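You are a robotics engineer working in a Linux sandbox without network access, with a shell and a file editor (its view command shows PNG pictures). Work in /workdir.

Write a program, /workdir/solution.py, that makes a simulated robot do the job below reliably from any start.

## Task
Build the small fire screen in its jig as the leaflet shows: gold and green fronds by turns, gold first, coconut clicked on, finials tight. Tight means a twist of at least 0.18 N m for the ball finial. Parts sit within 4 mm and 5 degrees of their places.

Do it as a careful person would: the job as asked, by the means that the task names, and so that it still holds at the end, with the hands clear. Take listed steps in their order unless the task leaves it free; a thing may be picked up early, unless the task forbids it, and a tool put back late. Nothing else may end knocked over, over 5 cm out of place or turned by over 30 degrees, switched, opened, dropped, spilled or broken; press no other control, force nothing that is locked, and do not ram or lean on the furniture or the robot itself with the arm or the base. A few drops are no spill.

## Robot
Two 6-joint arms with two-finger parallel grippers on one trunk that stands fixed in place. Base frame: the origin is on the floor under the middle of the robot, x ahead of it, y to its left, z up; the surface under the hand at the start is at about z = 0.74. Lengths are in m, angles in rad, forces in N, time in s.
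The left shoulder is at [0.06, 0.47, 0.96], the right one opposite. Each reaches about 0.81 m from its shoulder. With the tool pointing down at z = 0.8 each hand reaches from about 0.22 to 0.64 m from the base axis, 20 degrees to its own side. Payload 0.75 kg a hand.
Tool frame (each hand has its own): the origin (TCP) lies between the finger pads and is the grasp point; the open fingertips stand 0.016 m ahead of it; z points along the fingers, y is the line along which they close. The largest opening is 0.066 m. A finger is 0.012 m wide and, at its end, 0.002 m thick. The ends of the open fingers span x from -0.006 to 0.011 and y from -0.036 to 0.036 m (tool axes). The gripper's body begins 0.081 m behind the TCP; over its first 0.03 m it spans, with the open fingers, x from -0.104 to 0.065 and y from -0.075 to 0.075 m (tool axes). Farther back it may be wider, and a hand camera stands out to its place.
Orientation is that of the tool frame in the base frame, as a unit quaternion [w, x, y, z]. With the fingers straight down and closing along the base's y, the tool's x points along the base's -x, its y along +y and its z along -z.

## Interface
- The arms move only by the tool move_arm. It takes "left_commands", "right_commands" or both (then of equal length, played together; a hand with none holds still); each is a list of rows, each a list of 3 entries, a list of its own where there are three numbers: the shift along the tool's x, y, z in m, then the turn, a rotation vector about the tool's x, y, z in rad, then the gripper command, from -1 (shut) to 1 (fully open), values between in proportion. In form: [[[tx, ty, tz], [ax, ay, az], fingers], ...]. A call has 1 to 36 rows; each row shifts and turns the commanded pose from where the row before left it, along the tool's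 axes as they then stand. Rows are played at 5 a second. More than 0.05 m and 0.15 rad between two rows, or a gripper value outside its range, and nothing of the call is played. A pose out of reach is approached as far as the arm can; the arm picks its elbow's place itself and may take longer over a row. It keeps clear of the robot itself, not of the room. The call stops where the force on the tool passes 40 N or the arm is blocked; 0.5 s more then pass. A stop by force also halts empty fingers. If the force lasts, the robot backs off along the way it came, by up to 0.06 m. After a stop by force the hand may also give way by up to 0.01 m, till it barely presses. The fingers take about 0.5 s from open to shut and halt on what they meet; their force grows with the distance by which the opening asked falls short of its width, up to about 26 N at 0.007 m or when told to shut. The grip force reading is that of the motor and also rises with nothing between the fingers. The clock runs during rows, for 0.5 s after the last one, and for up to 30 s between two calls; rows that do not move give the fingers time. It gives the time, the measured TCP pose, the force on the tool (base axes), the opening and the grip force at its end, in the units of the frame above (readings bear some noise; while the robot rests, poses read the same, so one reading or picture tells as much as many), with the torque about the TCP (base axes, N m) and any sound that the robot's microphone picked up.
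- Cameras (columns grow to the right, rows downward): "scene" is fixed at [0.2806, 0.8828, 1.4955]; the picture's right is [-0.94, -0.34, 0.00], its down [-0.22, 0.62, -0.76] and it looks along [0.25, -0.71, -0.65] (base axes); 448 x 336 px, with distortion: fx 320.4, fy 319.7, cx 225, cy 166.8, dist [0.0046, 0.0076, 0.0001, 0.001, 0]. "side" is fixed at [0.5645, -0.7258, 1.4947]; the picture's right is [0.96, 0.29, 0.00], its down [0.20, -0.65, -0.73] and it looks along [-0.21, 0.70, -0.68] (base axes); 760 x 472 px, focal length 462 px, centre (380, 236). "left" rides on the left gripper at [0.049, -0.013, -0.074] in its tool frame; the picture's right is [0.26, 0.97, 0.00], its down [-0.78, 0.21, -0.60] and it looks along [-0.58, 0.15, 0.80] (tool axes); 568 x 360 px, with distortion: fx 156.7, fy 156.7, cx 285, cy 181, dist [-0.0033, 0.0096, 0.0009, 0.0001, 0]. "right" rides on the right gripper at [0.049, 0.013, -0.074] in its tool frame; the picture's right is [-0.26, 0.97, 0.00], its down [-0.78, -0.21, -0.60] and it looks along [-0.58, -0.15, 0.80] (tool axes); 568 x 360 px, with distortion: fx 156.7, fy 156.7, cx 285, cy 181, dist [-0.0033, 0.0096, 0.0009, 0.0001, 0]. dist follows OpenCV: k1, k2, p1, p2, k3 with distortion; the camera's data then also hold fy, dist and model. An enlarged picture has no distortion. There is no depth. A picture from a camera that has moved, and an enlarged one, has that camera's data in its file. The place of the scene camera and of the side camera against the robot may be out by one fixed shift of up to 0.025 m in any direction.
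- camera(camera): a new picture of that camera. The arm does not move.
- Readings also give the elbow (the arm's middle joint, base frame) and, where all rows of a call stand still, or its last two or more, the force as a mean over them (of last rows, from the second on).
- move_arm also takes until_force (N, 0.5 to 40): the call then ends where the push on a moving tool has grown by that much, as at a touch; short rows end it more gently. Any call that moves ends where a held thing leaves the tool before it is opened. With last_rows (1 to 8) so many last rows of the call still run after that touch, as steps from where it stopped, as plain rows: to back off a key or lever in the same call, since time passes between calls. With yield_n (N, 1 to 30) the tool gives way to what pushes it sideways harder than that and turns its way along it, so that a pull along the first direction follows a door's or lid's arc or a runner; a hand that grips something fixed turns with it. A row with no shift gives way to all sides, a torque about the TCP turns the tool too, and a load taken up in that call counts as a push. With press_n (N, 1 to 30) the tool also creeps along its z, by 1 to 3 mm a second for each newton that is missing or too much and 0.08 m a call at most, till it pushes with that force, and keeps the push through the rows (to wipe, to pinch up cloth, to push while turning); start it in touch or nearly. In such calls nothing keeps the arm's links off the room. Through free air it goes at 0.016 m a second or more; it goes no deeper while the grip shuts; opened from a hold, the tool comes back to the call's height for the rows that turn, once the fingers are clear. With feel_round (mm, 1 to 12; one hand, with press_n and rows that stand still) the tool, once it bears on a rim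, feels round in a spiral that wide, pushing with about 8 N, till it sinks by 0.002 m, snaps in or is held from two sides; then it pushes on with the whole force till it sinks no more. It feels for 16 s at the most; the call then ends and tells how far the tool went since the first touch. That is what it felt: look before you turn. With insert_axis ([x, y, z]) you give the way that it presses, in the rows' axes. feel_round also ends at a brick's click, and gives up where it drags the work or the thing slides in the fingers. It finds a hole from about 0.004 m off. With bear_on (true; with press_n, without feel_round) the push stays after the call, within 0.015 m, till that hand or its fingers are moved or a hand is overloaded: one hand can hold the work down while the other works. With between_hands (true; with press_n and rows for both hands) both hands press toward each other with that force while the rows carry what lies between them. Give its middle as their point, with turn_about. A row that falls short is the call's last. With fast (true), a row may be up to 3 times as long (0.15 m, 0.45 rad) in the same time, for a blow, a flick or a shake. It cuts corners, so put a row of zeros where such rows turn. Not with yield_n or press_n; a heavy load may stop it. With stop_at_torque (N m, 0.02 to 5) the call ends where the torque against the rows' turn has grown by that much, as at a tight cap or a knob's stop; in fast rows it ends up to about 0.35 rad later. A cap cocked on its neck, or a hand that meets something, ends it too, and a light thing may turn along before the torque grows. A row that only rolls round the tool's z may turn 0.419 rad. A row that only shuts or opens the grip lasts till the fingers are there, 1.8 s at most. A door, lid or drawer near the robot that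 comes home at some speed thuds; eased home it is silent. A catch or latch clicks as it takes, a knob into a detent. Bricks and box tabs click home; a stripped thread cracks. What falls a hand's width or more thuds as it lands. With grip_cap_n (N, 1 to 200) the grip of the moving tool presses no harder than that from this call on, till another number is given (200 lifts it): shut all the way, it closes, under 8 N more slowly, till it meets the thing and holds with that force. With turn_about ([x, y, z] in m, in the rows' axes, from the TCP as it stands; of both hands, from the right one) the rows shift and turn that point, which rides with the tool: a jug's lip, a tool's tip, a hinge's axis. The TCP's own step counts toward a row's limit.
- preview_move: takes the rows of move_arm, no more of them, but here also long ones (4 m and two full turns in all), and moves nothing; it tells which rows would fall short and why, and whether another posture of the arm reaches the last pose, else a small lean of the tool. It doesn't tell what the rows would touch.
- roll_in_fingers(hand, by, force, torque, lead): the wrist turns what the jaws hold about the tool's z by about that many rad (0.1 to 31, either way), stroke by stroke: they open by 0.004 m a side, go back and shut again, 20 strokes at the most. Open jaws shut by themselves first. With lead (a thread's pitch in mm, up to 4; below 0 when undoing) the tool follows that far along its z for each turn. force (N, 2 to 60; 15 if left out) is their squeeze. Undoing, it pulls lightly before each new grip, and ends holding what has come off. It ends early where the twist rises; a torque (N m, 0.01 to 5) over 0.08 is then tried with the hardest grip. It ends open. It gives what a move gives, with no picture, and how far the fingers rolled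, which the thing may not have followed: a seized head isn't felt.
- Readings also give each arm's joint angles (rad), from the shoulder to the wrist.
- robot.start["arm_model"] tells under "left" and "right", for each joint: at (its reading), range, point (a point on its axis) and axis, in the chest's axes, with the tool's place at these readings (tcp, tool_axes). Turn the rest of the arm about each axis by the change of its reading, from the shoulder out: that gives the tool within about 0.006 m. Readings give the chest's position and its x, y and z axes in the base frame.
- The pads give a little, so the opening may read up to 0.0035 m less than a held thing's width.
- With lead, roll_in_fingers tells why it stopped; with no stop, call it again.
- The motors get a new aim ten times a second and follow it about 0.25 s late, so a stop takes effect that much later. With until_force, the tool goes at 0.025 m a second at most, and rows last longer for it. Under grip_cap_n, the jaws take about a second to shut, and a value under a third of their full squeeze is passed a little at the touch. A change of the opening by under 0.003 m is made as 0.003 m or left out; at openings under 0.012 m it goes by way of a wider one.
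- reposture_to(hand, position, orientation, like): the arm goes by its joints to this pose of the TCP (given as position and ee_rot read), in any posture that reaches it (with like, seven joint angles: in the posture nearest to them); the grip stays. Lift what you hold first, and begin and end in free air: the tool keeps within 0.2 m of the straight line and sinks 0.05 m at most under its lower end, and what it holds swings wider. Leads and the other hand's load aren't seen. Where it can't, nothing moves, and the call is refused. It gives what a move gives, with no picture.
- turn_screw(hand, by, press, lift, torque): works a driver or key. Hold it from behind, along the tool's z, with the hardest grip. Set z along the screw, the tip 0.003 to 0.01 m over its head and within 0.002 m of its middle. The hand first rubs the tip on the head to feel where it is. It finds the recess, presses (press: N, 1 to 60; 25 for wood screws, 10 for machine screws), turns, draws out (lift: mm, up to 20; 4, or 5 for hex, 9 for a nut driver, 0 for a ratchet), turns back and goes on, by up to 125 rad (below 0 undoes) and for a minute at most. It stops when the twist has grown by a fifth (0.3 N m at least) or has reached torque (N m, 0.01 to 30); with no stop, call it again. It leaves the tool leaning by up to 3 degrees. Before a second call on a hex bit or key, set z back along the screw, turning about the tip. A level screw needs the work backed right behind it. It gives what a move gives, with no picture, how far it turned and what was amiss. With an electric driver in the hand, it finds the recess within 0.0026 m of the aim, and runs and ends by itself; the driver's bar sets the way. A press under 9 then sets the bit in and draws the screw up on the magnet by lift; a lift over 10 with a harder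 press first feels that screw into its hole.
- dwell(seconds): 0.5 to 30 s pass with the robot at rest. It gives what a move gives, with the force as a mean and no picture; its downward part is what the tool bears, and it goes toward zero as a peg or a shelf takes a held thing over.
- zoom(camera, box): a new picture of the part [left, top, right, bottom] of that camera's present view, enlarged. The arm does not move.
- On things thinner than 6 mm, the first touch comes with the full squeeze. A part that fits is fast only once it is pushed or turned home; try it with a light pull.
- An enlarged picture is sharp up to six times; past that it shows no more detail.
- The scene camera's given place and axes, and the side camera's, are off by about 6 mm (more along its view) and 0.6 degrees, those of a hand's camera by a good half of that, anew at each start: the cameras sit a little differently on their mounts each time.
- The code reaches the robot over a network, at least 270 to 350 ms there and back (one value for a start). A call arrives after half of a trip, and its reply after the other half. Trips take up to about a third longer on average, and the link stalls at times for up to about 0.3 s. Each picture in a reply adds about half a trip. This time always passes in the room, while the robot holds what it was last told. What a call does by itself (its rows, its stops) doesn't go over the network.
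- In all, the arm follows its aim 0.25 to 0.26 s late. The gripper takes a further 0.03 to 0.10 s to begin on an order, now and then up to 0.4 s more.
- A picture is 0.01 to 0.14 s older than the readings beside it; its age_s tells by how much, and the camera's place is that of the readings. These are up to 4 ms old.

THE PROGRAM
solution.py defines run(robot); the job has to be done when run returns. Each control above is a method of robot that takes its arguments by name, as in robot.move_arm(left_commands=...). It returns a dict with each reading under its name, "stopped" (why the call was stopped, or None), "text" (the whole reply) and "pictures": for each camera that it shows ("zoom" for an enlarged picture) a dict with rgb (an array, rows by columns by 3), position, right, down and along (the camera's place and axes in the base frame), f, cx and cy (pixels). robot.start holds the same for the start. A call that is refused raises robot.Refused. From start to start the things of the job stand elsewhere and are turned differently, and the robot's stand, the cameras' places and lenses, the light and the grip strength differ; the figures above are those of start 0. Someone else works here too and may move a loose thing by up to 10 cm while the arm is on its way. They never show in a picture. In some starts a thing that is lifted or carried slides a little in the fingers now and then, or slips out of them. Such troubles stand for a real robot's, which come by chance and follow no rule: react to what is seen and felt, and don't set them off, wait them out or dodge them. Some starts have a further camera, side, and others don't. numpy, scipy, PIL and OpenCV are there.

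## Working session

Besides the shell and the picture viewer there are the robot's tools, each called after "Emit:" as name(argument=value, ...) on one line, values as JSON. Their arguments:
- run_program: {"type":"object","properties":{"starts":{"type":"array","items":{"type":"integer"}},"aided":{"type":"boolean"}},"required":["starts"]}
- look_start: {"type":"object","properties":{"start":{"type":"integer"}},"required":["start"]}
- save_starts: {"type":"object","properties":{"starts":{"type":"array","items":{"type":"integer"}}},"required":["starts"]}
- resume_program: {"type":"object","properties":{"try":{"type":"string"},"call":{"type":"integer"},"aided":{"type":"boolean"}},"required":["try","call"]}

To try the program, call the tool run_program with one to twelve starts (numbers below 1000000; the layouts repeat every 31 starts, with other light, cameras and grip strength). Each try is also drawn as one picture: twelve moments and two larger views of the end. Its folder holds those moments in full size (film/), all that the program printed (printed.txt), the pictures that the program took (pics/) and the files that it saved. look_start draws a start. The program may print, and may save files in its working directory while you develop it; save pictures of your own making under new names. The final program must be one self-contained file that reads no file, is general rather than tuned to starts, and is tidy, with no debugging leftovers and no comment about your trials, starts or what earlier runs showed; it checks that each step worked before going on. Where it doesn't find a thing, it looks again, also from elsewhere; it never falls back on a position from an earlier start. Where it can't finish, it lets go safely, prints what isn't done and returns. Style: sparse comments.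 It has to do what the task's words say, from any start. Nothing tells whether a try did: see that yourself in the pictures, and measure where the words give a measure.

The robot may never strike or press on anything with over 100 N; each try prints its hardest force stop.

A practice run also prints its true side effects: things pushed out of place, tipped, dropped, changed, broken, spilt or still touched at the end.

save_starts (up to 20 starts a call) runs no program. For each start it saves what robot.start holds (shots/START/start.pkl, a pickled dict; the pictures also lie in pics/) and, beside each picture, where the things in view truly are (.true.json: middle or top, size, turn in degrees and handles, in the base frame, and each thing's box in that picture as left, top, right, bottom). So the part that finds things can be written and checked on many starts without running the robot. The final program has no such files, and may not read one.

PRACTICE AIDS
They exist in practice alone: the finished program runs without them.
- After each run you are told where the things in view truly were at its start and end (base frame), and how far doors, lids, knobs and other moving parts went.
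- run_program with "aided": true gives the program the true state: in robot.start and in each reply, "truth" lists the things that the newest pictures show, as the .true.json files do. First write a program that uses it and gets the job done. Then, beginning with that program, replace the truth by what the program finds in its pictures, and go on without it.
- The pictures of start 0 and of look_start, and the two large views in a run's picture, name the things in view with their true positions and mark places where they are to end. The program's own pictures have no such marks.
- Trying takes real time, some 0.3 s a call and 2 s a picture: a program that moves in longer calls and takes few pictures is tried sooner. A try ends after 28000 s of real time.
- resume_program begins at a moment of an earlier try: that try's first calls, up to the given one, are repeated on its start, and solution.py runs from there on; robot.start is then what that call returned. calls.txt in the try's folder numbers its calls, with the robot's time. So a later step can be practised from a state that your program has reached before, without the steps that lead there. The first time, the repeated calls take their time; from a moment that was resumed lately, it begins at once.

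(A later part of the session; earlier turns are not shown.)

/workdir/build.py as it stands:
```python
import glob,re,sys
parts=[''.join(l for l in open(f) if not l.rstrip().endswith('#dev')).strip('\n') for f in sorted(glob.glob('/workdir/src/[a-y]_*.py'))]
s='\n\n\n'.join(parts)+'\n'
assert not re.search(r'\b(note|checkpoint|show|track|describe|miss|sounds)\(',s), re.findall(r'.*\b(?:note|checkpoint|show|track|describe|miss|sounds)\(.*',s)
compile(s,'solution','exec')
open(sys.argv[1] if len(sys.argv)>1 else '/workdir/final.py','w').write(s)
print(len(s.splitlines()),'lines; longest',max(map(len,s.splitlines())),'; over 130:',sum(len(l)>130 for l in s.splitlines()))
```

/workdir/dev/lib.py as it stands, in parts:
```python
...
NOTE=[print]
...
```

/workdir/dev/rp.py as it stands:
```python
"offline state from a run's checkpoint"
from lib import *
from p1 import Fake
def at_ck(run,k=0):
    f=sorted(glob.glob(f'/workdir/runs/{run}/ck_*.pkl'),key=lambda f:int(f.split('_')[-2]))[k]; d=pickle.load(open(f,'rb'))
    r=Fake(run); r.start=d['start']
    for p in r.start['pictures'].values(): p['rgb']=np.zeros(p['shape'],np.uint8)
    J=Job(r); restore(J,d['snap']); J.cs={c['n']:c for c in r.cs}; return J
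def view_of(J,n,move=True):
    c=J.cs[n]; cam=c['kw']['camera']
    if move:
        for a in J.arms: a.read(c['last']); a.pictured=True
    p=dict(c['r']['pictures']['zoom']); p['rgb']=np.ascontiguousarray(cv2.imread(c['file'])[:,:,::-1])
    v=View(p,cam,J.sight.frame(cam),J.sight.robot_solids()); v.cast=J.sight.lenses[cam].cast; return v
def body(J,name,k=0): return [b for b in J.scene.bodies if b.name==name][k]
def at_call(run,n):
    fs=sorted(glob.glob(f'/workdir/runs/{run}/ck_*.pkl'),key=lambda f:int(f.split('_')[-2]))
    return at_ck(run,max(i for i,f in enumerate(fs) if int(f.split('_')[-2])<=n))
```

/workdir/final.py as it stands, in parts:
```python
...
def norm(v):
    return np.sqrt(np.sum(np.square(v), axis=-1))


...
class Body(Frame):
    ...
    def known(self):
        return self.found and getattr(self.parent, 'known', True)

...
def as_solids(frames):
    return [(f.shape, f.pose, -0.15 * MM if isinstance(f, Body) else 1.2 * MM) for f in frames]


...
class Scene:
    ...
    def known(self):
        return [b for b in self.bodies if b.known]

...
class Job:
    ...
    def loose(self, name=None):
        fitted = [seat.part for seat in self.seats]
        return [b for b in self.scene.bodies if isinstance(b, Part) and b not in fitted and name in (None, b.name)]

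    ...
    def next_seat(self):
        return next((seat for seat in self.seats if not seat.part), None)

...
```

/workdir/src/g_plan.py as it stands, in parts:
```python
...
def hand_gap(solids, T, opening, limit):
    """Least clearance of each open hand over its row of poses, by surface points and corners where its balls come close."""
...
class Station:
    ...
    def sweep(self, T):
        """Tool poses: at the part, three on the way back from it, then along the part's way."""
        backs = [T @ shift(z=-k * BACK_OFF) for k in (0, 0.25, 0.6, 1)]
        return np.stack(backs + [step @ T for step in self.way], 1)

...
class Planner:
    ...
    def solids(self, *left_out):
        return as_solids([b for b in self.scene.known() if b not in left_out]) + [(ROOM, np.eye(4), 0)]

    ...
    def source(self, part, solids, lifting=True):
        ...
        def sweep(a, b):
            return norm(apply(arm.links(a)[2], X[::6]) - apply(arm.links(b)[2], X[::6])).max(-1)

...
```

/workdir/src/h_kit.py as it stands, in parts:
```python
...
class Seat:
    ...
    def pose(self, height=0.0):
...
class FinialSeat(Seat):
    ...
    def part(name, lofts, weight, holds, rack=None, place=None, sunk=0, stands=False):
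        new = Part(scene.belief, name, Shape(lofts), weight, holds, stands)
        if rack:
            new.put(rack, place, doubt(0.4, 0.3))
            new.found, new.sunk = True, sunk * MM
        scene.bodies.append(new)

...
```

View /workdir/v/a.png

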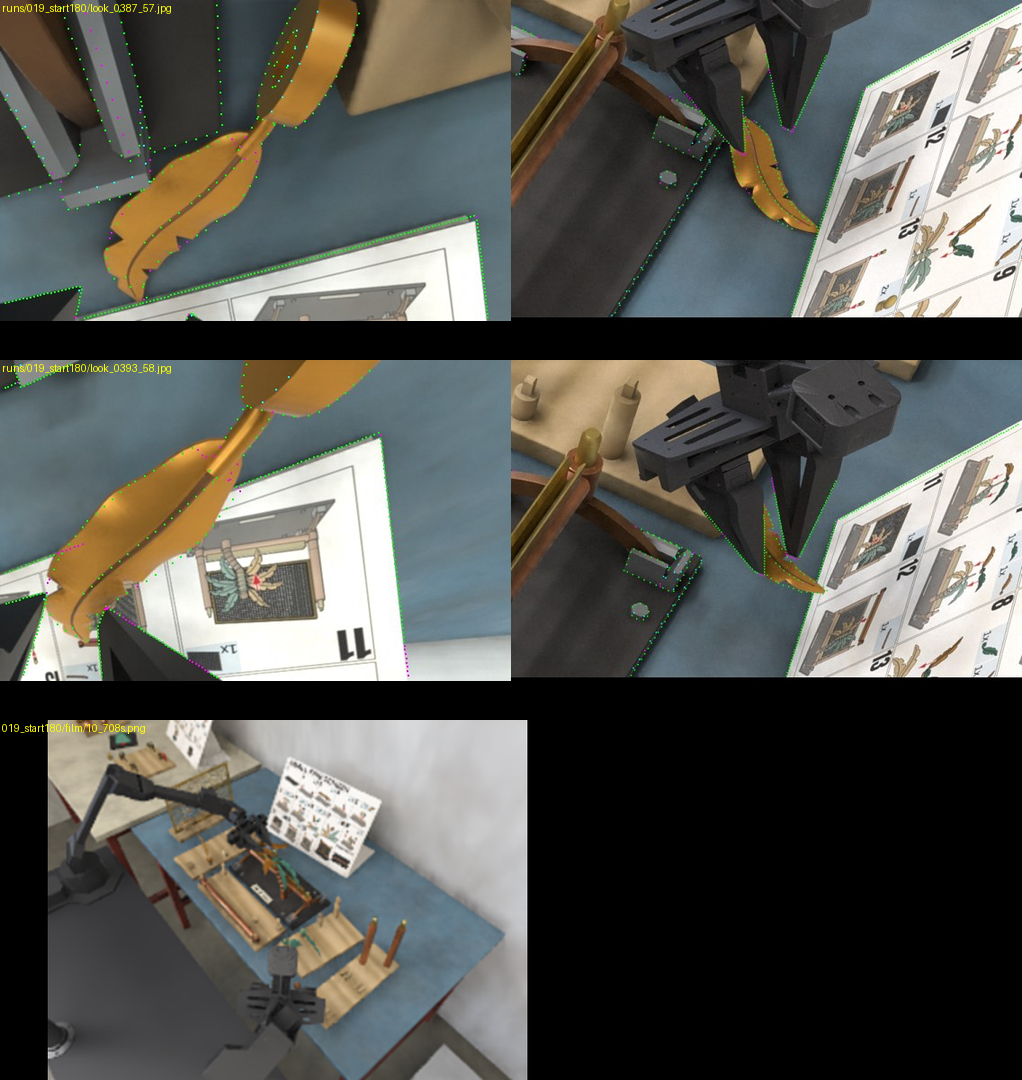

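```bash
cd /workdir/dev && cat > t.py <<'E'
from rp import *
NOTE[0]=print
def why(J,part):
    P=J.planner; src=P.source(part,P.solids(part)); G=src.grips
    print('hub',part.pose[:3,3].round(3),'axis',part.pose[:3,2].round(2),'way',src.way[-1][:3,3].round(3))
    g=np.flatnonzero(np.isfinite(src.cost[:,0])&G.firm&(norm(G.point[:,:2])<.015)); print(len(g),'firm hub grips in reach')
    if not len(g): return
    S=src.sweep(part.pose@G.pose[g]); w=G.width[g]+.007
    names=[x for x in J.scene.known() if x is not part and norm(x.middle-part.middle)<.4]
    C=np.array([hand_gap(as_solids([x]),S,w,.011) for x in names]+[hand_gap([(ROOM,np.eye(4),0)],S,w,.011)])
    for k in np.argsort(-C.min(0))[:5]: print(' ',G.arm[g[k]],round(G.width[g[k]]*1e3),S[k,0,:3,2].round(2),round(src.cost[g[k],0],1),{(names[i].name if i<len(names) else 'table'):round(C[i,k]*1e3,1) for i in range(len(C)) if C[i,k]<.005})
for run,n,name in (('019_start180',90,'rising gold frond'),('019_start180',383,'rising gold frond'),('019_start180',403,'rising gold frond'),('019_start177',274,'drooping green frond'),('019_start177',306,'drooping green frond'),('018_start134',100,None)):
    J=at_call(run,n); part=body(J,name) if name else [b for b in J.loose() if b.cocks and b.parent is J.scene.ground][0]; print(run,n,J.next_seat().name); why(J,part)
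E
python t.py | cut -c1-220; cd ..; grep -a "plan.*frond.*hand over" runs/01[789]*/log.txt | grep -av "hand over [a-z]* at \[0, 0, 7\]" | cut -c6-200 | head -20
```

```text
019_start180 90 foot
hub [0.67 0.32 0.75] axis [-0.46 -0.88 -0.13] way [0.   0.   0.07]
71 firm hub grips in reach
  0 21 [ 0.71  0.08 -0.7 ] 1.0 {'jig': np.float64(4.3), 'gold rack': np.float64(-12.0), 'drooping gold frond': np.float64(-1.5), 'arching gold frond': np.float64(-10.0), 'trunk': np.float64(-6.7), 'table': np.float64(-4.
  0 21 [ 0.73  0.18 -0.66] 1.1 {'jig': np.float64(1.8), 'gold rack': np.float64(-14.0), 'arching gold frond': np.float64(-9.0), 'trunk': np.float64(-6.8), 'table': np.float64(-5.1)}
  0 21 [ 0.71  0.08 -0.7 ] 1.1 {'jig': np.float64(3.9), 'gold rack': np.float64(-14.9), 'arching gold frond': np.float64(-11.8), 'trunk': np.float64(-3.7), 'table': np.float64(-4.9)}
  0 21 [ 0.74  0.27 -0.61] 1.4 {'jig': np.float64(-3.1), 'gold rack': np.float64(-8.6), 'arching gold frond': np.float64(-8.4), 'trunk': np.float64(-15.1), 'table': np.float64(-5.2)}
  0 21 [ 0.73  0.18 -0.66] 0.4 {'jig': np.float64(-0.7), 'gold rack': np.float64(-13.4), 'drooping gold frond': np.float64(3.7), 'arching gold frond': np.float64(-15.6), 'trunk': np.float64(-15.6), 'table': np.float64(-4
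019_start180 383 rising gold frond
hub [0.67 0.32 0.75] axis [-0.46 -0.88 -0.13] way [0.   0.   0.07]
71 firm hub grips in reach
  0 21 [ 0.21 -0.68 -0.71] 1.3 {'gold rack': np.float64(-16.8), 'table': np.float64(-4.3)}
  0 8 [ 0.78 -0.33 -0.54] 2.2 {'socketed rail': np.float64(-3.0), 'gold rack': np.float64(-18.6), 'upright gold frond': np.float64(0.6), 'foot': np.float64(2.5), 'table': np.float64(-1.6)}
  0 8 [ 0.29 -0.01 -0.96] 1.6 {'socketed rail': np.float64(-2.1), 'gold rack': np.float64(-19.2), 'foot': np.float64(-13.9)}
  0 8 [ 0.15  0.06 -0.99] 2.2 {'socketed rail': np.float64(3.4), 'gold rack': np.float64(-19.4), 'foot': np.float64(4.4)}
  0 21 [ 0.59 -0.45 -0.67] 1.8 {'gold rack': np.float64(-19.7), 'table': np.float64(-4.4)}
019_start180 403 rising gold frond
hub [0.75 0.28 0.75] axis [-0.99 -0.05 -0.13] way [0.   0.   0.07]
2 firm hub grips in reach
  0 21 [ 0.61 -0.52 -0.6 ] 2.1 {'gold rack': np.float64(-24.9), 'easel': np.float64(-1.4), 'table': np.float64(-5.9)}
  0 21 [ 0.61 -0.52 -0.6 ] 2.0 {'socketed rail': np.float64(-1.6), 'gold rack': np.float64(-31.8), 'easel': np.float64(-1.4), 'foot': np.float64(-1.1), 'table': np.float64(-5.3)}
019_start177 274 drooping green frond
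hub [ 0.58 -0.19  0.77] axis [-0.45 -0.87 -0.18] way [0.   0.   0.03]
142 firm hub grips in reach
  1 8 [-0.11  0.25 -0.96] 0.8 {'green rack': np.float64(-2.7), 'arching green frond': np.float64(-2.8)}
  1 8 [-0.01  0.21 -0.98] 0.4 {'green rack': np.float64(-2.4), 'arching green frond': np.float64(-2.9)}
  1 8 [ 0.08  0.16 -0.98] 0.3 {'green rack': np.float64(-1.2), 'arching green frond': np.float64(-3.0)}
  1 8 [ 0.03  0.18 -0.98] 0.4 {'green rack': np.float64(-1.9), 'arching green frond': np.float64(-3.0)}
  1 8 [ 0.03  0.18 -0.98] 0.3 {'green rack': np.float64(-1.9), 'arching green frond': np.float64(-3.0)}
019_start177 306 drooping green frond
hub [ 0.52 -0.2   0.77] axis [-0.19 -0.98 -0.08] way [0.01 0.   0.07]
156 firm hub grips in reach
  1 8 [-0.16  0.11 -0.98] 0.3 {'green rack': np.float64(-7.1), 'arching green frond': np.float64(-5.7)}
  1 8 [-0.11  0.1  -0.99] 0.3 {'green rack': np.float64(-2.0), 'arching green frond': np.float64(-7.1)}
  1 8 [-0.21  0.12 -0.97] 0.5 {'green rack': np.float64(-7.8), 'arching green frond': np.float64(-6.4)}
  1 8 [-0.11  0.1  -0.99] 0.3 {'green rack': np.float64(-6.3), 'arching green frond': np.float64(-7.9)}
  1 8 [-0.26  0.13 -0.96] 0.6 {'green rack': np.float64(-8.3), 'arching green frond': np.float64(-5.3)}
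018_start134 100 foot
hub [0.61 0.39 0.77] axis [0.21 0.97 0.15] way [0.03 0.04 0.07]
89 firm hub grips in reach
  0 21 [ 0.48 -0.61 -0.62] 1.3 {'gold rack': np.float64(-5.1), 'drooping gold frond': np.float64(-0.9), 'arching gold frond': np.float64(-6.7), 'panel': np.float64(-3.5), 'trunk': np.float64(0.9)}
  0 21 [ 0.65 -0.35 -0.67] 0.9 {'gold rack': np.float64(-4.2), 'drooping gold frond': np.float64(-0.7), 'arching gold frond': np.float64(-9.3), 'panel': np.float64(-0.3)}
  0 8 [ 0.15  0.12 -0.98] 0.3 {'gold rack': np.float64(-5.2), 'drooping gold frond': np.float64(-5.8), 'arching gold frond': np.float64(-9.7)}
  0 21 [ 0.69 -0.26 -0.68] 2.7 {'gold rack': np.float64(-4.0), 'drooping gold frond': np.float64(-0.7), 'arching gold frond': np.float64(-9.7), 'upright gold frond': np.float64(4.7)}
  0 21 [ 0.6  -0.44 -0.67] 0.4 {'gold rack': np.float64(-4.5), 'drooping gold frond': np.float64(-0.9), 'arching gold frond': np.float64(-9.8), 'panel': np.float64(-3.6)}
017_start101/log.txt:[382 665s c69] plan arching green frond [8.41] ['hand over left at [10, -79, -8] tilt 83>83 lee 0.65 0.65 q4 0.8 0.8', 'fit right at [0, 0, 7] tilt 43>41 lee 0.34 0.24 q4 0.5
017_start102/log.txt:[239 441s c43] plan drooping green frond [9.62] ['hand over left at [-11, -49, -43] tilt 94>94 lee 0.71 0.71 q4 1.0 1.0', 'fit right at [0, 0, 7] tilt 77>81 lee 0.29 0.16 q4 
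017_start103/log.txt:[348 512s c49] plan arching green frond [35.24] ['hand over right at [9, -64, -1] tilt 18>104 lee 0.20 0.51 q4 1.3 1.2', 'fit left at [0, 0, 7] tilt 46>74 lee 0.58 0.45 q4 1.
017_start103/log.txt:[392 592s c60] plan rising gold frond [  inf 43.83] ['hand over left at [0, 0, 4] tilt 50>88 lee 0.17 0.62 q4 0.4 0.8', 'keep right at [-12, 76, 28] tilt 108>76 lee 0.60 0.70
017_start103/log.txt:[412 650s c64] plan rising gold frond [18.22] ['hand over right at [-12, 76, 29] tilt 106>106 lee 0.62 0.62 q4 1.1 1.1', 'fit left at [-5, 31, 10] tilt 54>24 lee 0.33 0.23 q4
017_start106/log.txt:[331 508s c53] plan arching green frond [34.95] ['hand over right at [9, -64, -1] tilt 20>36 lee 0.32 0.63 q4 1.1 0.8', 'fit left at [0, 0, 7] tilt 52>72 lee 0.56 0.65 q4 1.4
017_start107/log.txt:[395 623s c54] plan arching green frond [8.96] ['hand over left at [11, -76, -10] tilt 99>99 lee 0.79 0.79 q4 1.2 1.2', 'fit right at [0, 0, 7] tilt 38>41 lee 0.52 0.23 q4 0.
017_start107/log.txt:[462 747s c74] plan rising gold frond [  inf 30.29] ['hand over right at [-11, 76, 27] tilt 84>84 lee 0.64 0.64 q4 1.1 1.1', 'keep left at [-5, 31, 10] tilt 44>107 lee 0.51 0
017_start107/log.txt:[471 771s c77] plan rising gold frond [16.5] ['hand over left at [-5, 31, 11] tilt 42>98 lee 0.49 0.45 q4 1.0 1.0', 'fit right at [0, 0, 7] tilt 52>75 lee 0.59 0.38 q4 0.9 1.
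017_start107/log.txt:[519 873s c88] plan rising green frond [13.97] ['hand over left at [-4, -30, 10] tilt 96>96 lee 0.57 0.57 q4 0.8 0.8', 'fit right at [-12, -76, 28] tilt 113>38 lee 0.32 0.35 
017_start107/log.txt:[568 972s c99] plan upright gold frond [19.78] ['hand over right at [7, 27, 20] tilt 83>56 lee 0.64 0.53 q4 0.9 0.9', 'fit left at [9, 52, 61] tilt 63>64 lee 0.53 0.38 q4 0.9
017_start107/log.txt:[600 1027s c108] plan upright green frond [  inf 51.99] ['hand over right at [10, -46, 53] tilt 30>61 lee 0.59 0.65 q4 0.9 1.1', 'keep left at [0, 0, 7] tilt 86>92 lee 0.58 0
017_start107/log.txt:[620 1071s c109] plan upright green frond [12.58] ['hand over left at [1, 0, 6] tilt 85>85 lee 0.57 0.57 q4 1.3 1.3', 'fit right at [10, -46, 53] tilt 77>89 lee 0.28 0.44 q4 
017_start116/log.txt:[451 749s c68] plan rising gold frond [10.24] ['hand over right at [-12, 75, 28] tilt 72>72 lee 0.81 0.81 q4 1.4 1.4', 'fit left at [0, 0, 7] tilt 71>26 lee 0.35 0.20 q4 1.3 
017_start116/log.txt:[456 760s c70] plan rising gold frond [9.59] ['hand over right at [-10, 74, 29] tilt 72>72 lee 0.81 0.81 q4 1.4 1.4', 'fit left at [0, 0, 7] tilt 67>27 lee 0.34 0.26 q4 1.3 1
017_start118/log.txt:[334 564s c57] plan arching green frond [13.65] ['hand over left at [7, -32, 5] tilt 89>89 lee 0.65 0.65 q4 1.0 1.0', 'fit right at [9, -78, -9] tilt 47>68 lee 0.57 0.40 q4 0
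017_start118/log.txt:[370 621s c74] plan rising gold frond [  inf 60.62] ['hand over left at [-12, 76, 28] tilt 32>94 lee 0.07 0.52 q4 0.7 1.4', 'keep right at [0, 0, 7] tilt 72>77 lee 0.67 0.58 
017_start94/log.txt:[270 448s c49] plan arching gold frond [13.99] ['hand over right at [7, 33, 5] tilt 76>76 lee 0.50 0.50 q4 0.7 0.7', 'fit left at [9, 78, -9] tilt 49>64 lee 0.60 0.33 q4 0.8 1
017_start94/log.txt:[353 596s c62] plan rising gold frond [19.47] ['hand over right at [-5, 30, 10] tilt 116>51 lee 0.65 0.76 q4 1.3 1.0', 'fit left at [-12, 76, 28] tilt 46>73 lee 0.48 0.49 q4 0
017_start94/log.txt:[438 754s c79] plan upright gold frond [20.04] ['hand over right at [6, 28, 19] tilt 98>53 lee 0.39 0.53 q4 1.2 0.9', 'fit left at [9, 52, 61] tilt 66>73 lee 0.42 0.29 q4 0.6 
```

```bash
cd /workdir && ls && wc -l src/*.py && python build.py && python dev/lint.py | head -5; free -m; nproc
```

```text
build.py
ck
dev
final.py
lg
lr
ls_
lv
mont.py
pics
runs
shots
solution.py
src
st
start0
v
   294 src/a_geom.py
   161 src/b_models.py
   202 src/c_view.py
   145 src/d_fit.py
   179 src/e_arm.py
   307 src/f_scene.py
   452 src/g_plan.py
   200 src/h_kit.py
   122 src/i_motion.py
   215 src/j_sight.py
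   374 src/k_fitting.py
   289 src/l_job.py
  2940 total
2939 lines; longest 130 ; over 130: 0
once: ['__len__', '__getitem__']
attrs never read: set()
unused in way {'daring'}
unused in resumed {'daring'}
shadows shift z
               total        used        free      shared  buff/cache   available
Mem:            3984         440        3343          13         472        3544
Swap:              0           0           0
2
```

```bash
cd /workdir && cat src/c_view.py src/f_scene.py
```

```text
# ---------------------------------------------------------------- pictures

COLOUR_MIX = np.float32([[0.3, 0.5, 0.2], [1, 0, -1], [-0.5, 1, -0.5]])


def colour_features(rgb, cast):
    """Log brightness, red against blue, and green against both, with a camera's cast taken out."""
    gain = np.exp(-np.linalg.solve(COLOUR_MIX, cast)).astype(np.float32)
    return np.log(rgb * gain + 12) @ COLOUR_MIX.T


# Per material: mean of the three features, their spreads, and how the third follows the second.
PALETTE = np.array([
    (4.70, 0.10, 0.030, 9.00, 9.00, 9.000, 0.00),
    (4.70, -0.20, 0.050, 0.35, 0.07, 0.016, -0.10),
    (4.90, 0.46, 0.070, 0.35, 0.07, 0.016, 0.05),
    (4.21, 0.10, 0.008, 0.25, 0.04, 0.016, 0.00),
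    (4.55, -0.01, 0.012, 0.55, 0.06, 0.016, 0.00),
    (5.25, 0.12, 0.035, 0.30, 0.08, 0.018, 0.10),
    (4.50, 0.74, -0.008, 0.42, 0.18, 0.019, 0.06),
    (4.55, 0.80, 0.215, 0.50, 0.26, 0.040, 0.15),
    (4.35, 0.62, 0.012, 0.42, 0.15, 0.018, 0.12),
    (4.58, 1.15, 0.215, 0.40, 0.19, 0.026, 0.20),
    (4.63, -0.21, 0.290, 0.40, 0.13, 0.038, -0.30),
    (3.85, -0.02, 0.005, 0.40, 0.12, 0.018, 0.00),
    (4.58, 0.45, 0.120, 0.40, 0.30, 0.060, 0.15)], np.float32)


def unlikeness(features, material):
    """How many spreads a colour lies from that of a material."""
    m = PALETTE[material]
    d = features - m[..., :3]
    d[..., 2] -= m[..., 6] * d[..., 1]
    return norm(d / m[..., 3:6])


def likeliest_materials(features):
    cost = [unlikeness(features, m) ** 2 + np.log(PALETTE[m, 3:6].prod()) for m in range(MESH)]
    return np.argmin(cost, 0).astype(np.uint8)


COLOUR_LOW, COLOUR_STEP = np.float32([2.8, -0.6, -0.08]), np.float32([0.06, 0.045, 0.01])
COLOUR_LABELS = likeliest_materials(np.moveaxis(np.indices((48, 48, 48), np.float32), 0, -1) * COLOUR_STEP + COLOUR_LOW)


def colour_cast(rgb):
    """The cast under which these pixels of the table top best show the colours of table, racks and jig."""
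    best, materials = (-1, None), (TABLE, WOOD, DARK)
    for red in (-0.15, 0, 0.15):
        cast = np.array([0, red, 0])
        for _ in range(15):
            f = colour_features(rgb, cast)
            w = [np.exp(-0.2 * unlikeness(f, m) ** 2) for m in materials]
            cast = cast + sum(k @ (f - PALETTE[m, :3]) for k, m in zip(w, materials)) / (np.sum(w) + 1)
        best = max(best, (w[0].sum() * w[1].sum(), cast), key=lambda b: b[0])
    return best[1]


def camera_pose(picture):
    return pose(square_up(np.column_stack([picture[k] for k in ('right', 'down', 'along')])), picture['position'])


class View:
    """A picture, with the frame of its camera and the robot's solids as they then stood."""

    def __init__(self, picture, camera, frame, robot):
        self.camera, self.frame, self.robot = camera, frame, robot
        self.rgb, self.f, self.cast = picture['rgb'], picture['f'], np.zeros(3)
        self.centre = np.array([picture['cx'], picture['cy']]) - 0.5
        self.size = np.array(self.rgb.shape[1::-1])

    @cached_property
    def pyramid(self):
        levels = [colour_features(self.rgb, self.cast)]
        for _ in range(3):
            levels.append(cv2.pyrDown(levels[-1]))
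        return levels

    @cached_property
    def labels(self):
        cell = np.clip((self.pyramid[0] - COLOUR_LOW) / COLOUR_STEP + 0.5, 0, 47).astype(int)
        return COLOUR_LABELS[cell[..., 0], cell[..., 1], cell[..., 2]]

    def project(self, local):
        return self.centre + self.f * local[..., :2] / np.maximum(local[..., 2:], 1e-4)

    def rays(self, uv):
        xy = (uv - self.centre) / self.f
        return unit(np.concatenate([xy, np.ones_like(xy[..., :1])], -1))

    def inside(self, uv, margin=0):
        return ((uv >= margin) & (uv <= self.size - 1 - margin)).all(-1)

    def read(self, uv, level):
        place = (uv / 2 ** level).astype(np.float32)
        return cv2.remap(self.pyramid[level], place, None, cv2.INTER_LINEAR, borderMode=cv2.BORDER_REPLICATE)


def first_hits(solids, eye, rays):
    """Depth, material and index of the solid that each ray meets first; solids are (shape, pose, grow)."""
    depth, material, which = np.full(len(rays), np.inf), np.full(len(rays), OTHER), np.full(len(rays), -1)
    for k, (shape, M, grow) in enumerate(solids):
        to = apply(M, shape.middle) - eye
        outside = to @ to - (shape.reach + 2 * abs(grow)) ** 2
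        near = np.flatnonzero(rays @ to > np.sqrt(outside)) if outside > 0 else np.arange(len(rays))
        if len(near):
            d, m = shape.cast((eye - M[:3, 3]) @ M[:3, :3], rays[near] @ M[:3, :3], grow)
            closer = d < depth[near]
            depth[near[closer]], material[near[closer]], which[near[closer]] = d[closer], m[closer], k
    return depth, material, which


class Rows:
    """Equally long arrays under names."""

    def __init__(self, **arrays):
        self.__dict__.update(arrays)

    def __len__(self):
        return len(next(iter(self.__dict__.values())))

    def __getitem__(self, index):
        return Rows(**{k: v[index] for k, v in self.__dict__.items()})

    @staticmethod
    def join(parts):
        return Rows(**{k: np.concatenate([p.__dict__[k] for p in parts]) for k in parts[0].__dict__})


def edge_points(view, C, shape, M, spacing, most):
    """Points spread along the edges of a shape at pose M, as the camera at C would picture them."""
    local = inv(C) @ M
    eye = inv(local)[:3, 3]
    edge, rim = shape.outline(eye)
    a, b = apply(local, shape.a[edge]), apply(local, shape.b[edge])
    (x0, y0), (x1, y1) = (3 - view.centre) / view.f, (view.size - 4 - view.centre) / view.f
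    frustum = np.array([[1, 0, -x0], [-1, 0, x1], [0, 1, -y0], [0, -1, y1]]).T
    da, db = a @ frustum, b @ frustum
    cut = da / (da - db + 1e-15)
    t0, t1 = np.where(da < 0, cut, 0).max(1), np.where(db < 0, cut, 1).min(1)
    keep = (t1 > t0) & ~((da < 0) & (db < 0)).any(1)
    edge, rim, a, b, t0, t1 = (v[keep] for v in (edge, rim, a, b, t0, t1))
    p0, p1 = a + t0[:, None] * (b - a), a + t1[:, None] * (b - a)
    length = norm(view.project(p1) - view.project(p0)) * np.where(rim, 1, 0.6) + 1e-9
    ends = np.cumsum(length)
    spacing = max(spacing, length.sum() / most)
    marks = np.arange(spacing / 2, length.sum() - 1e-6, spacing)
    i = np.searchsorted(ends, marks)
    s = 1 - (ends[i] - marks) / length[i]
    s = s * p0[i, 2] / (s * p0[i, 2] + (1 - s) * p1[i, 2])
    t, edge, rim = t0[i] + s * (t1 - t0)[i], edge[i], rim[i]
    X = a[i] + t[:, None] * (b - a)[i]
    across = cross(X, (b - a)[i])
    across *= np.where(np.sum(across * ((shape.n1 + shape.n2)[edge] @ local[:3, :3].T), 1) < 0, -1, 1)[:, None]
    return Rows(point=shape.a[edge] + t[:, None] * (shape.b - shape.a)[edge], local=X, uv=view.project(X),
                normal=unit(across[:, :2]), rim=rim, inner=shape.material[edge], weight=shape.weight[edge],
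                span=np.full(len(i), spacing), edge=edge, t=t)


def visible_points(view, C, solids, wanted, spacing=5.0, most=400):
    """Unhidden edge points of the wanted solids, with the material beside each and its pixels per twist."""
    parts = []
    for k in wanted:
        p = edge_points(view, C, *solids[k][:2], spacing, most)
        p.solid = np.full(len(p), k)
        parts.append(p)
    p = Rows.join(parts)
    depth, cover, by = first_hits(solids, C[:3, 3], unit(p.local) @ C[:3, :3].T)
    sunk = np.isin(cover, (WOOD, DARK)) & (by != p.solid) & (apply(C, p.local)[:, 2] < TABLE_Z + 0.018)
    p = p[depth > norm(p.local) - np.where(sunk, 15, 0.4) * MM]
    p.outer = first_hits(solids, C[:3, 3], view.rays(p.uv + 2.5 * p.normal) @ C[:3, :3].T)[1]
    z = p.local[:, 2:]
    pull = np.column_stack([p.normal, -np.sum(p.normal * p.local[:, :2] / z, 1)]) * view.f / z @ C[:3, :3].T
    p.rate = np.column_stack([cross(apply(C, p.local), pull), pull])
    p.noise = np.hypot(0.4, 0.2 * MM / p.weight ** 2 * view.f / z[:, 0])
    p.weight = np.minimum(p.span / 10, 1) * np.where(p.rim, 1, 0.5)
    return p[(p.outer != MESH) & ((p.outer != ROBOT) | (p.inner != ROBOT))]


def edge_candidates(view, p, reach, keep=4):
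    """The likeliest places of each edge along its normal, in pixels, how much each looks like it, and its noise."""
    level = int(np.clip(np.log2(reach / 16), 0, 3))
    pixel = 2 ** level
    reach = min(int(reach / pixel), 40)
    tangent = p.normal[:, ::-1] * [pixel, -pixel]
    line = p.uv[:, None] + pixel * np.arange(-reach - 3, reach + 4)[:, None] * p.normal[:, None]
    lines = [view.read(line + s * tangent[:, None], level) for s in (-1.5, 0, 1.5)]
    profile = sum(lines) / 3
    gain = np.array([1, 1.3, 2.5], np.float32)
    slope = norm((profile[:, 2:] - profile[:, :-2]) * gain)[:, 1:-1]
    skew = norm((lines[2] - lines[0])[:, 3:-3] * gain) / 1.5
    before, here, after = slope[:, :-2], slope[:, 1:-1], slope[:, 2:]
    score = (here >= before) * (here > after) * here ** 2 / (here ** 2 + 0.12 ** 2 + 6 * skew ** 2)
    odd = unlikeness(profile, p.inner[:, None])
    inner, outer = np.minimum(odd[:, 1:-5], odd[:, :-6] + 0.5), np.maximum(odd[:, 5:-1], odd[:, 6:] - 0.5)
    contrast = p.rim & ((unlikeness(PALETTE[p.outer, :3], p.inner) > 3) | (p.outer == OTHER))
    score *= np.where(contrast[:, None], np.clip(0.35 * (outer - np.maximum(inner, 1.5)), 0.03, 1), 1)
    score *= 0.04 + 0.96 / (1 + (inner / 4.5) ** 6)
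    best = np.argsort(-score, 1)[:, :keep]
    before, here, after, score = (np.take_along_axis(v, best, 1) for v in (before, here, after, score))
    fine = np.clip(0.5 * (after - before) / (2 * here - before - after + 1e-9), -0.5, 0.5)
    return pixel * (best - reach + fine), score, np.hypot(p.noise, 0.4 * (pixel - 1))
# ---------------------------------------------------------------- the scene

WORKSPACE = np.array([(0.15, -0.85), (0.9, 0.9)])
TAKEN = MESH + 1
AROUND = range(0, 360, 20)
Hold = namedtuple('Hold', 'frame width azimuths depths cost firm', defaults=(0, True))


def colour_votes():
    """How much a pixel's label speaks for a material; the second half is for pixels that a known thing accounts for."""
    votes = 2 * np.eye(TAKEN) - 1
    votes[:, OTHER], votes[OTHER], votes[MESH] = -0.3, 0, -0.1
    for a, b, vote in [(COPPER, BRONZE, 0.9), (BRASS, GOLD, 0.6), (BRASS, WOOD, -0.6), (DARK, ROBOT, 0.5),
                       (DARK, STEEL, 0.5), (STEEL, ROBOT, 0.5), (MESH, BRASS, 1), (WHITE, DARK, 0), (WHITE, STEEL, 0.7)]:
        votes[a, b] = votes[b, a] = vote
    return np.hstack([votes, np.minimum(votes, -0.1)]).astype(np.float32)


VOTES = colour_votes()
SHOWN_AS = (((VOTES[:, :TAKEN] > 0) | (np.arange(TAKEN) == WHITE)[:, None]) @ 2 ** np.arange(TAKEN)).astype(np.uint16)


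class Body(Frame):
    """A thing in the room; fixtures stand flat on the table and face the robot."""

    def __init__(self, belief, name, shape):
        super().__init__(belief, None, belief.add(np.eye(4), 0), shape=shape)
        self.name, self.found, self.wobble = name, False, doubt((0, 0, 0.02), (0.1, 0.1, 0))
        self.dots, self.hull = shape.surface(60)[0], shape.corners[ConvexHull(shape.corners).vertices]

    @property
    def known(self):
        return self.found and getattr(self.parent, 'known', True)

    @property
    def middle(self):
        return apply(self.pose, self.shape.middle)

    def resting_poses(self, rng, count):
        return pose(rz(rng.uniform(-0.7, 0.7, count)), TABLE_Z * EZ)

    def sinking(self, M):
        """How deep these poses would put the body into the table."""
        return np.maximum(TABLE_Z - 2 * MM - M[..., 2, 3] - (M[..., 2, :3] @ self.hull.T).min(-1), 0)

    def looseness(self):
        """Deviations of a first guess at the pose, in degrees and mm along the base axes."""
        return np.array([0, 0, 2.5]), np.array([6, 6, 0])


class Part(Body):
    """A loose thing, with the places where it may be held."""

    def __init__(self, belief, name, shape, weight=0, holds=(), stands=False):
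        super().__init__(belief, name, shape)
        self.stands, self.cocks, self.sunk, self.shunned, self.last_rest = stands, 'frond' in name, 0.0, [], None
        self.laying_cost = {'foot': 2, 'trunk': 2, 'finial': 2, 'coconut': 2, 'upright': 12, 'plain rail': 30}.get(name, np.inf)
        X = shape.middle + shape.half * np.random.default_rng(0).uniform(-1, 1, (8000, 3))
        self.weight, self.holds, self.balance = weight, holds, X[shape.distance(X, MM) < 0.3 * MM].mean(0)

    @cached_property
    def cover(self):
        return Cover(self.shape, lambda X: 9 * MM if self.shape.half[2] > 0.1 < self.shape.half[0] else 3 * MM)

    @cached_property
    def grasps(self):
        """Tool poses in the part's frame: all ways of coming at each hold."""
        tables = []
        for frame, width, azimuths, depths, cost, firm in self.holds:
            pitches = pose(ry(np.arange(0, 360, 12 if azimuths is AROUND else 6 if len(azimuths) > 2 else 3) * DEG))
            for depth in depths:
                G = (frame @ pose(rz(np.array(azimuths) * DEG)))[:, None] @ pitches @ shift(-3 * MM, 0, -depth * MM)
                G = G.reshape(-1, 4, 4)
                same = np.ones(len(G))
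                tables.append(Rows(pose=G, width=same * width * MM, point=np.outer(same, frame[:3, 3]),
                                   cost=same * (cost + 0.04 * abs(depth - depths[0])), firm=np.full(len(G), firm)))
        return Rows.join(tables)

    def lead(self, grip, angle):
        """A tilt that lets the hub of a frond held by its blade run ahead upward, so that it does not lock on its post."""
        lever = grip.point * (1, 1, 0)
        return turn_about(self.cocks * (norm(lever) > 0.015) * angle * cross(EZ, unit(lever)), 4 * MM * EZ)

    def resting_poses(self, rng, count):
        faces = ConvexHull(self.shape.corners - self.balance).equations
        down = faces[:, :3]
        down = down[(-faces[:, 3:] * down @ down.T + faces[:, 3]).max(1) < 0.1 * MM]
        down = down[rng.integers(len(down), size=count)]
        R = rz(rng.uniform(-np.pi, np.pi, count)) @ ry(np.arctan2(norm(down[:, :2]), -down[:, 2]))
        R = R @ rz(-np.arctan2(down[:, 1], down[:, 0]))
        height = TABLE_Z + rng.choice([0, 0, 9, 18], count) * MM - (R[:, 2] @ self.shape.corners.T).min(1)
        return pose(R, height[:, None] * EZ)

    def turned_over(self, M):
        """Standing and lying poses about the middle of this one; colours alone hardly tell them apart in a small part."""
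        middle, turns = apply(M, self.shape.middle), [np.eye(3), *rz(np.arange(12) * np.pi / 6) @ ry(85 * DEG)]
        return [shift(*middle[:2], TABLE_Z)] + [pose(R, middle) @ pose(p=-self.shape.middle) for R in turns]

    def rests_well(self, M):
        return M[:, 2, 2] > 0.99 if self.stands else np.abs(M[:, 2, 2]) < 0.7

    def looseness(self):
        return np.array([4, 4, 5]), np.array([3, 3, 3])


class Clues:
    """The colour labels of a view, marked where known things hide or account for them."""

    def __init__(self, view, solids):
        self.view, self.C = view, view.frame.pose
        grid = np.moveaxis(np.indices(view.labels[::3, ::3].shape)[::-1], 0, -1) * 3 + 1.0
        self.rays = view.rays(grid) @ self.C[:3, :3].T
        self.depth, self.labels = np.full(grid.shape[:2], np.inf), view.labels.copy()
        self.add(solids)

    def add(self, solids):
        depth, material, _ = (v.reshape(self.depth.shape) for v in first_hits(solids, self.C[:3, 3], self.rays.reshape(-1, 3)))
        self.depth = np.minimum(self.depth, depth)
        alike = SHOWN_AS[material]
        for axis in (0, 1):
            alike = alike.repeat(3, axis)
            alike = alike | np.roll(alike, 2, axis) | np.roll(alike, -2, axis)
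        rows, columns = self.labels.shape
        taken = (alike[:rows, :columns] >> self.view.labels) & 1 > 0
        self.labels[taken] = self.view.labels[taken] + TAKEN

    def votes(self, X, materials, table):
        local = apply(inv(self.C).astype(np.float32), X)
        uv = self.view.project(local)
        u, v = np.clip(uv + 0.5, 0, self.view.size - 1).astype(int).T
        shown = self.view.inside(uv) & (norm(local) < self.depth[v // 3, u // 3] + 8 * MM)
        return table[materials, self.labels[v, u]] * shown

    def agreement(self, M, X, materials, table=VOTES):
        """The mean vote on these points of a body, for each of its poses."""
        X = apply(M, X).reshape(-1, 3).astype(np.float32)
        return self.votes(X, np.tile(materials, len(M)), table).reshape(len(M), -1).mean(1)

    def sightings(self, material, heights, rng):
        """Points at these heights that random free pixels of this colour may show."""
        v, u = np.nonzero((VOTES[material] > 0.55)[self.labels])
        if len(u) == 0:
            return np.zeros((len(heights), 3))
        i = rng.integers(len(u), size=len(heights))
        rays = self.view.rays(np.stack([u[i], v[i]], -1)) @ self.C[:3, :3].T
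        return self.C[:3, 3] + rays * (heights[:, None] - self.C[2, 3]) / np.minimum(rays[:, 2:], -1e-3)


def in_workspace(X):
    return ((X[..., :2] > WORKSPACE[0]) & (X[..., :2] < WORKSPACE[1])).all(-1)


def as_solids(frames):
    return [(f.shape, f.pose, -0.15 * MM if isinstance(f, Body) else 1.2 * MM) for f in frames]


def table_pixels(view):
    C, uv = view.frame.pose, np.indices(view.size // 5).reshape(2, -1).T * 5
    rays = view.rays(uv) @ C[:3, :3].T
    X = C[:3, 3] + rays * (TABLE_Z - C[2, 3]) / np.minimum(rays[:, 2:], -1e-3)
    free = np.isinf(first_hits(as_solids(view.robot), C[:3, 3], rays)[0])
    u, v = uv[free & (np.abs(X[:, :2] - (0.5, 0)) < (0.2, 0.55)).all(1)].T
    return view.rgb[v, u]


class Scene:
    def __init__(self):
        self.belief, self.bodies, self.rng = Belief(), [], np.random.default_rng(0)
        self.ground = Frame(self.belief, None, offset=np.eye(4))

    def known(self):
        return [b for b in self.bodies if b.known]

    def family(self, body):
        return [body] + [k for b in self.bodies if b.parent is body and b.found for k in self.family(b)]

    def edges(self, view, bodies, most=150):
        """For each body in view, its visible edge points and its twist against the camera per error."""
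        solids = [(b.shape, b.pose, -0.15 * MM) for b in bodies]
        solids += as_solids([f for f in self.known() + view.robot if f not in bodies])
        p, camera = visible_points(view, view.frame.pose, solids, range(len(bodies)), 4, most), view.frame.rates()
        return [(b, p[p.solid == k], b.rates() - camera) for k, b in enumerate(bodies) if np.sum(p.solid == k) > 2]

    def fit(self, views, bodies, tries=24, shrink=1.0):
        """Aligns the bodies' edges with the pictures; tells the share of each outline that was found, and its length."""
        belief, start, modes = self.belief, self.belief.values, None
        widest, matches = np.inf, {b: (0.0, 0.0) for b in bodies}
        while widest > 6:
            seen = [(view, *e) for view in views for e in self.edges(view, bodies)]
            if not seen:
                belief.values = start
                return matches
            if modes is None:
                modes = belief.modes(np.concatenate([rates for *_, rates in seen]))
                z = np.zeros(modes.shape[1])
            widest = 0
            for view, _, p, rates in seen:
                p.J = p.rate @ (rates @ modes)
                reach = 2.5 * shrink * np.percentile(norm(p.J), 80)
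                p.offset, p.score, p.noise = edge_candidates(view, p, np.hypot(reach, 3 + 2 * np.median(p.noise)))
                widest = max(widest, reach)
            p = Rows.join([p for _, _, p, _ in seen])
            data = p.J, p.offset + (p.J @ z)[:, None], p.score, p.weight, p.noise
            if shrink == 1:
                z = search(*data, self.rng, tries)
            z, H, like = climb(*data, z[None], [min(0.04, 0.25 * shrink) * k * norm(p.J) for k in (2, 1, 0.5, 0)])
            belief.nudge(start, modes @ z)
            shrink /= 4
        belief.P += modes @ (np.linalg.inv(H) - np.eye(len(z))) @ modes.T
        for k, body in enumerate(bodies):
            rim = (p.solid == k) & p.rim
            if rim.any():
                matches[body] = np.average(like[rim] > 0.1, weights=p.span[rim]), p.span[rim].sum()
        self.last = seen, like  #dev
        return matches

    def guesses(self, body, clues, count=3):
        """The poses of a body, with what rides on it, that best agree with the colours seen."""
        rng, home = self.rng, inv(body.pose)
        samples = [(k, *k.shape.surface(80 if k is body else 80 // len(self.family(body)))) for k in self.family(body)]
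        points = np.concatenate([apply(home @ k.pose, X) for k, X, _ in samples])
        materials = np.concatenate([m for *_, m in samples])
        table = np.where(VOTES[materials].max(0) > 0.8, np.maximum(VOTES, 0), VOTES)

        def merit(M):
            votes = sum(c.agreement(M, points, materials, table) for c in clues)
            return votes - 50 * body.sinking(M) - 9 * ~in_workspace(M[:, :3, 3])

        M = body.resting_poses(rng, 3000).repeat(8, 0)
        pick, source = rng.integers(len(points), size=len(M)), rng.integers(len(clues), size=len(M))
        X = (M[:, :3, :3] @ points[pick, :, None])[..., 0] + M[:, :3, 3]
        spots = X.copy()
        for k, material in itertools.product(range(len(clues)), set(materials)):
            i = (source == k) & (materials[pick] == material)
            spots[i] = clues[k].sightings(material, X[i, 2], rng)
        M[:, :2, 3] += (spots - X)[:, :2]
        chance = np.maximum(sum(c.votes(spots, materials[pick], table) for c in clues) * in_workspace(spots), 0.01) ** 3
        M = M[rng.choice(len(M), 1500, replace=False, p=chance / chance.sum())]
        score, (turn, move) = merit(M), body.looseness()
        for keep, step in zip(np.geomspace(60, 8, 14).astype(int), np.geomspace(2, 0.25, 14)):
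            best = np.argsort(-score)[:keep]
            M, score, n = M[best], score[best], 240 // keep
            middle = apply(M, body.shape.middle[None])
            R = Rotation.from_rotvec(rng.normal(size=(keep * n, 3)) * turn * DEG * step).as_matrix().reshape(keep, n, 3, 3)
            trial = pose(R, middle + rng.normal(size=(keep, n, 3)) * move * MM * step) @ pose(p=-middle) @ M[:, None]
            s = merit(trial.reshape(-1, 4, 4)).reshape(keep, n)
            better = s.max(1) > score
            M[better], score[better] = trial[np.arange(keep), s.argmax(1)][better], s.max(1)[better]
            X = apply(M, points[::8])
            twins = norm(X[:, None] - X).mean(-1) < 0.15 * body.shape.reach
            score[(twins & (score > score[:, None])).any(1)] = -np.inf
        self.scores = [(round(float(score[i]), 1), (M[i, :3, 3] * 1e3).astype(int).tolist()) for i in np.argsort(-score)[:count]]  #dev
        return [(M[i], score[i]) for i in np.argsort(-score)[:count] if score[i] > max(0, 0.6 * score.max())]

    def try_pose(self, body, M, views):
        """Fits a body from a guess; returns how well it matches and the belief that would follow."""
        state, (turn, move) = self.belief.state(), body.looseness()
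        covariance = doubt(turn, move, pose(M[:3, :3].T, body.shape.middle))
        body.put(self.ground, M, covariance)
        share, length = overall(self.fit(views, self.family(body), 40))
        if not self.known():
            self.belief.retract(body.slot, M, covariance)
        outcome = share - 20 * body.sinking(body.pose), length, self.belief.state()
        self.belief.restore(state)
        return outcome

    def find(self, body, clues, least, shortest, hunches=()):
        small, count = body.shape.reach < 0.03, 6 if isinstance(body, Part) else 2
        poses, trials = [M for M, _ in self.guesses(body, clues, count)] + list(hunches), []
        for M in body.turned_over(poses[0]) + poses[:2] if poses and small else poses:
            trials.append(self.try_pose(body, M, [c.view for c in clues]))
            if trials[-1][0] > 0.86 and trials[-1][1] > 2 * shortest:
                break
        share, length, outcome = max(trials, key=lambda t: (t[0] - 0.4) * t[1], default=(0, 0, None))
        note('find', body.name, [np.round(t[:2], 2) for t in trials], self.scores)  #dev
        body.found = share > least and length > shortest
        if body.found:
            self.belief.restore(outcome)
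            for c in clues:
                c.add(as_solids(self.family(body)))

    def register(self, views, landmarks):
        """Calibrates arms and cameras on the landmarks, view by view; returns the views that agree."""
        agreed = []
        for view in views + views:
            if view in agreed:
                continue
            if self.known():
                state = self.belief.state()
                share, length = overall(self.fit([view], self.known(), 60))
                note('register', view.camera, round(share, 2), round(length))  #dev
                if share < 0.55 or length < 250:
                    self.belief.restore(state)
                    continue
            agreed = agreed + [view] if self.known() else [view]
            for body in landmarks:
                if not body.found:
                    self.find(body, self.clues(agreed), 0.65, 500)
        return agreed

    def clues(self, views):
        return [Clues(view, as_solids(self.known() + view.robot)) for view in views]


def overall(matches):
    share, length = np.array(list(matches.values())).T
    return share @ length / (length.sum() + 1e-9), length.sum()
```

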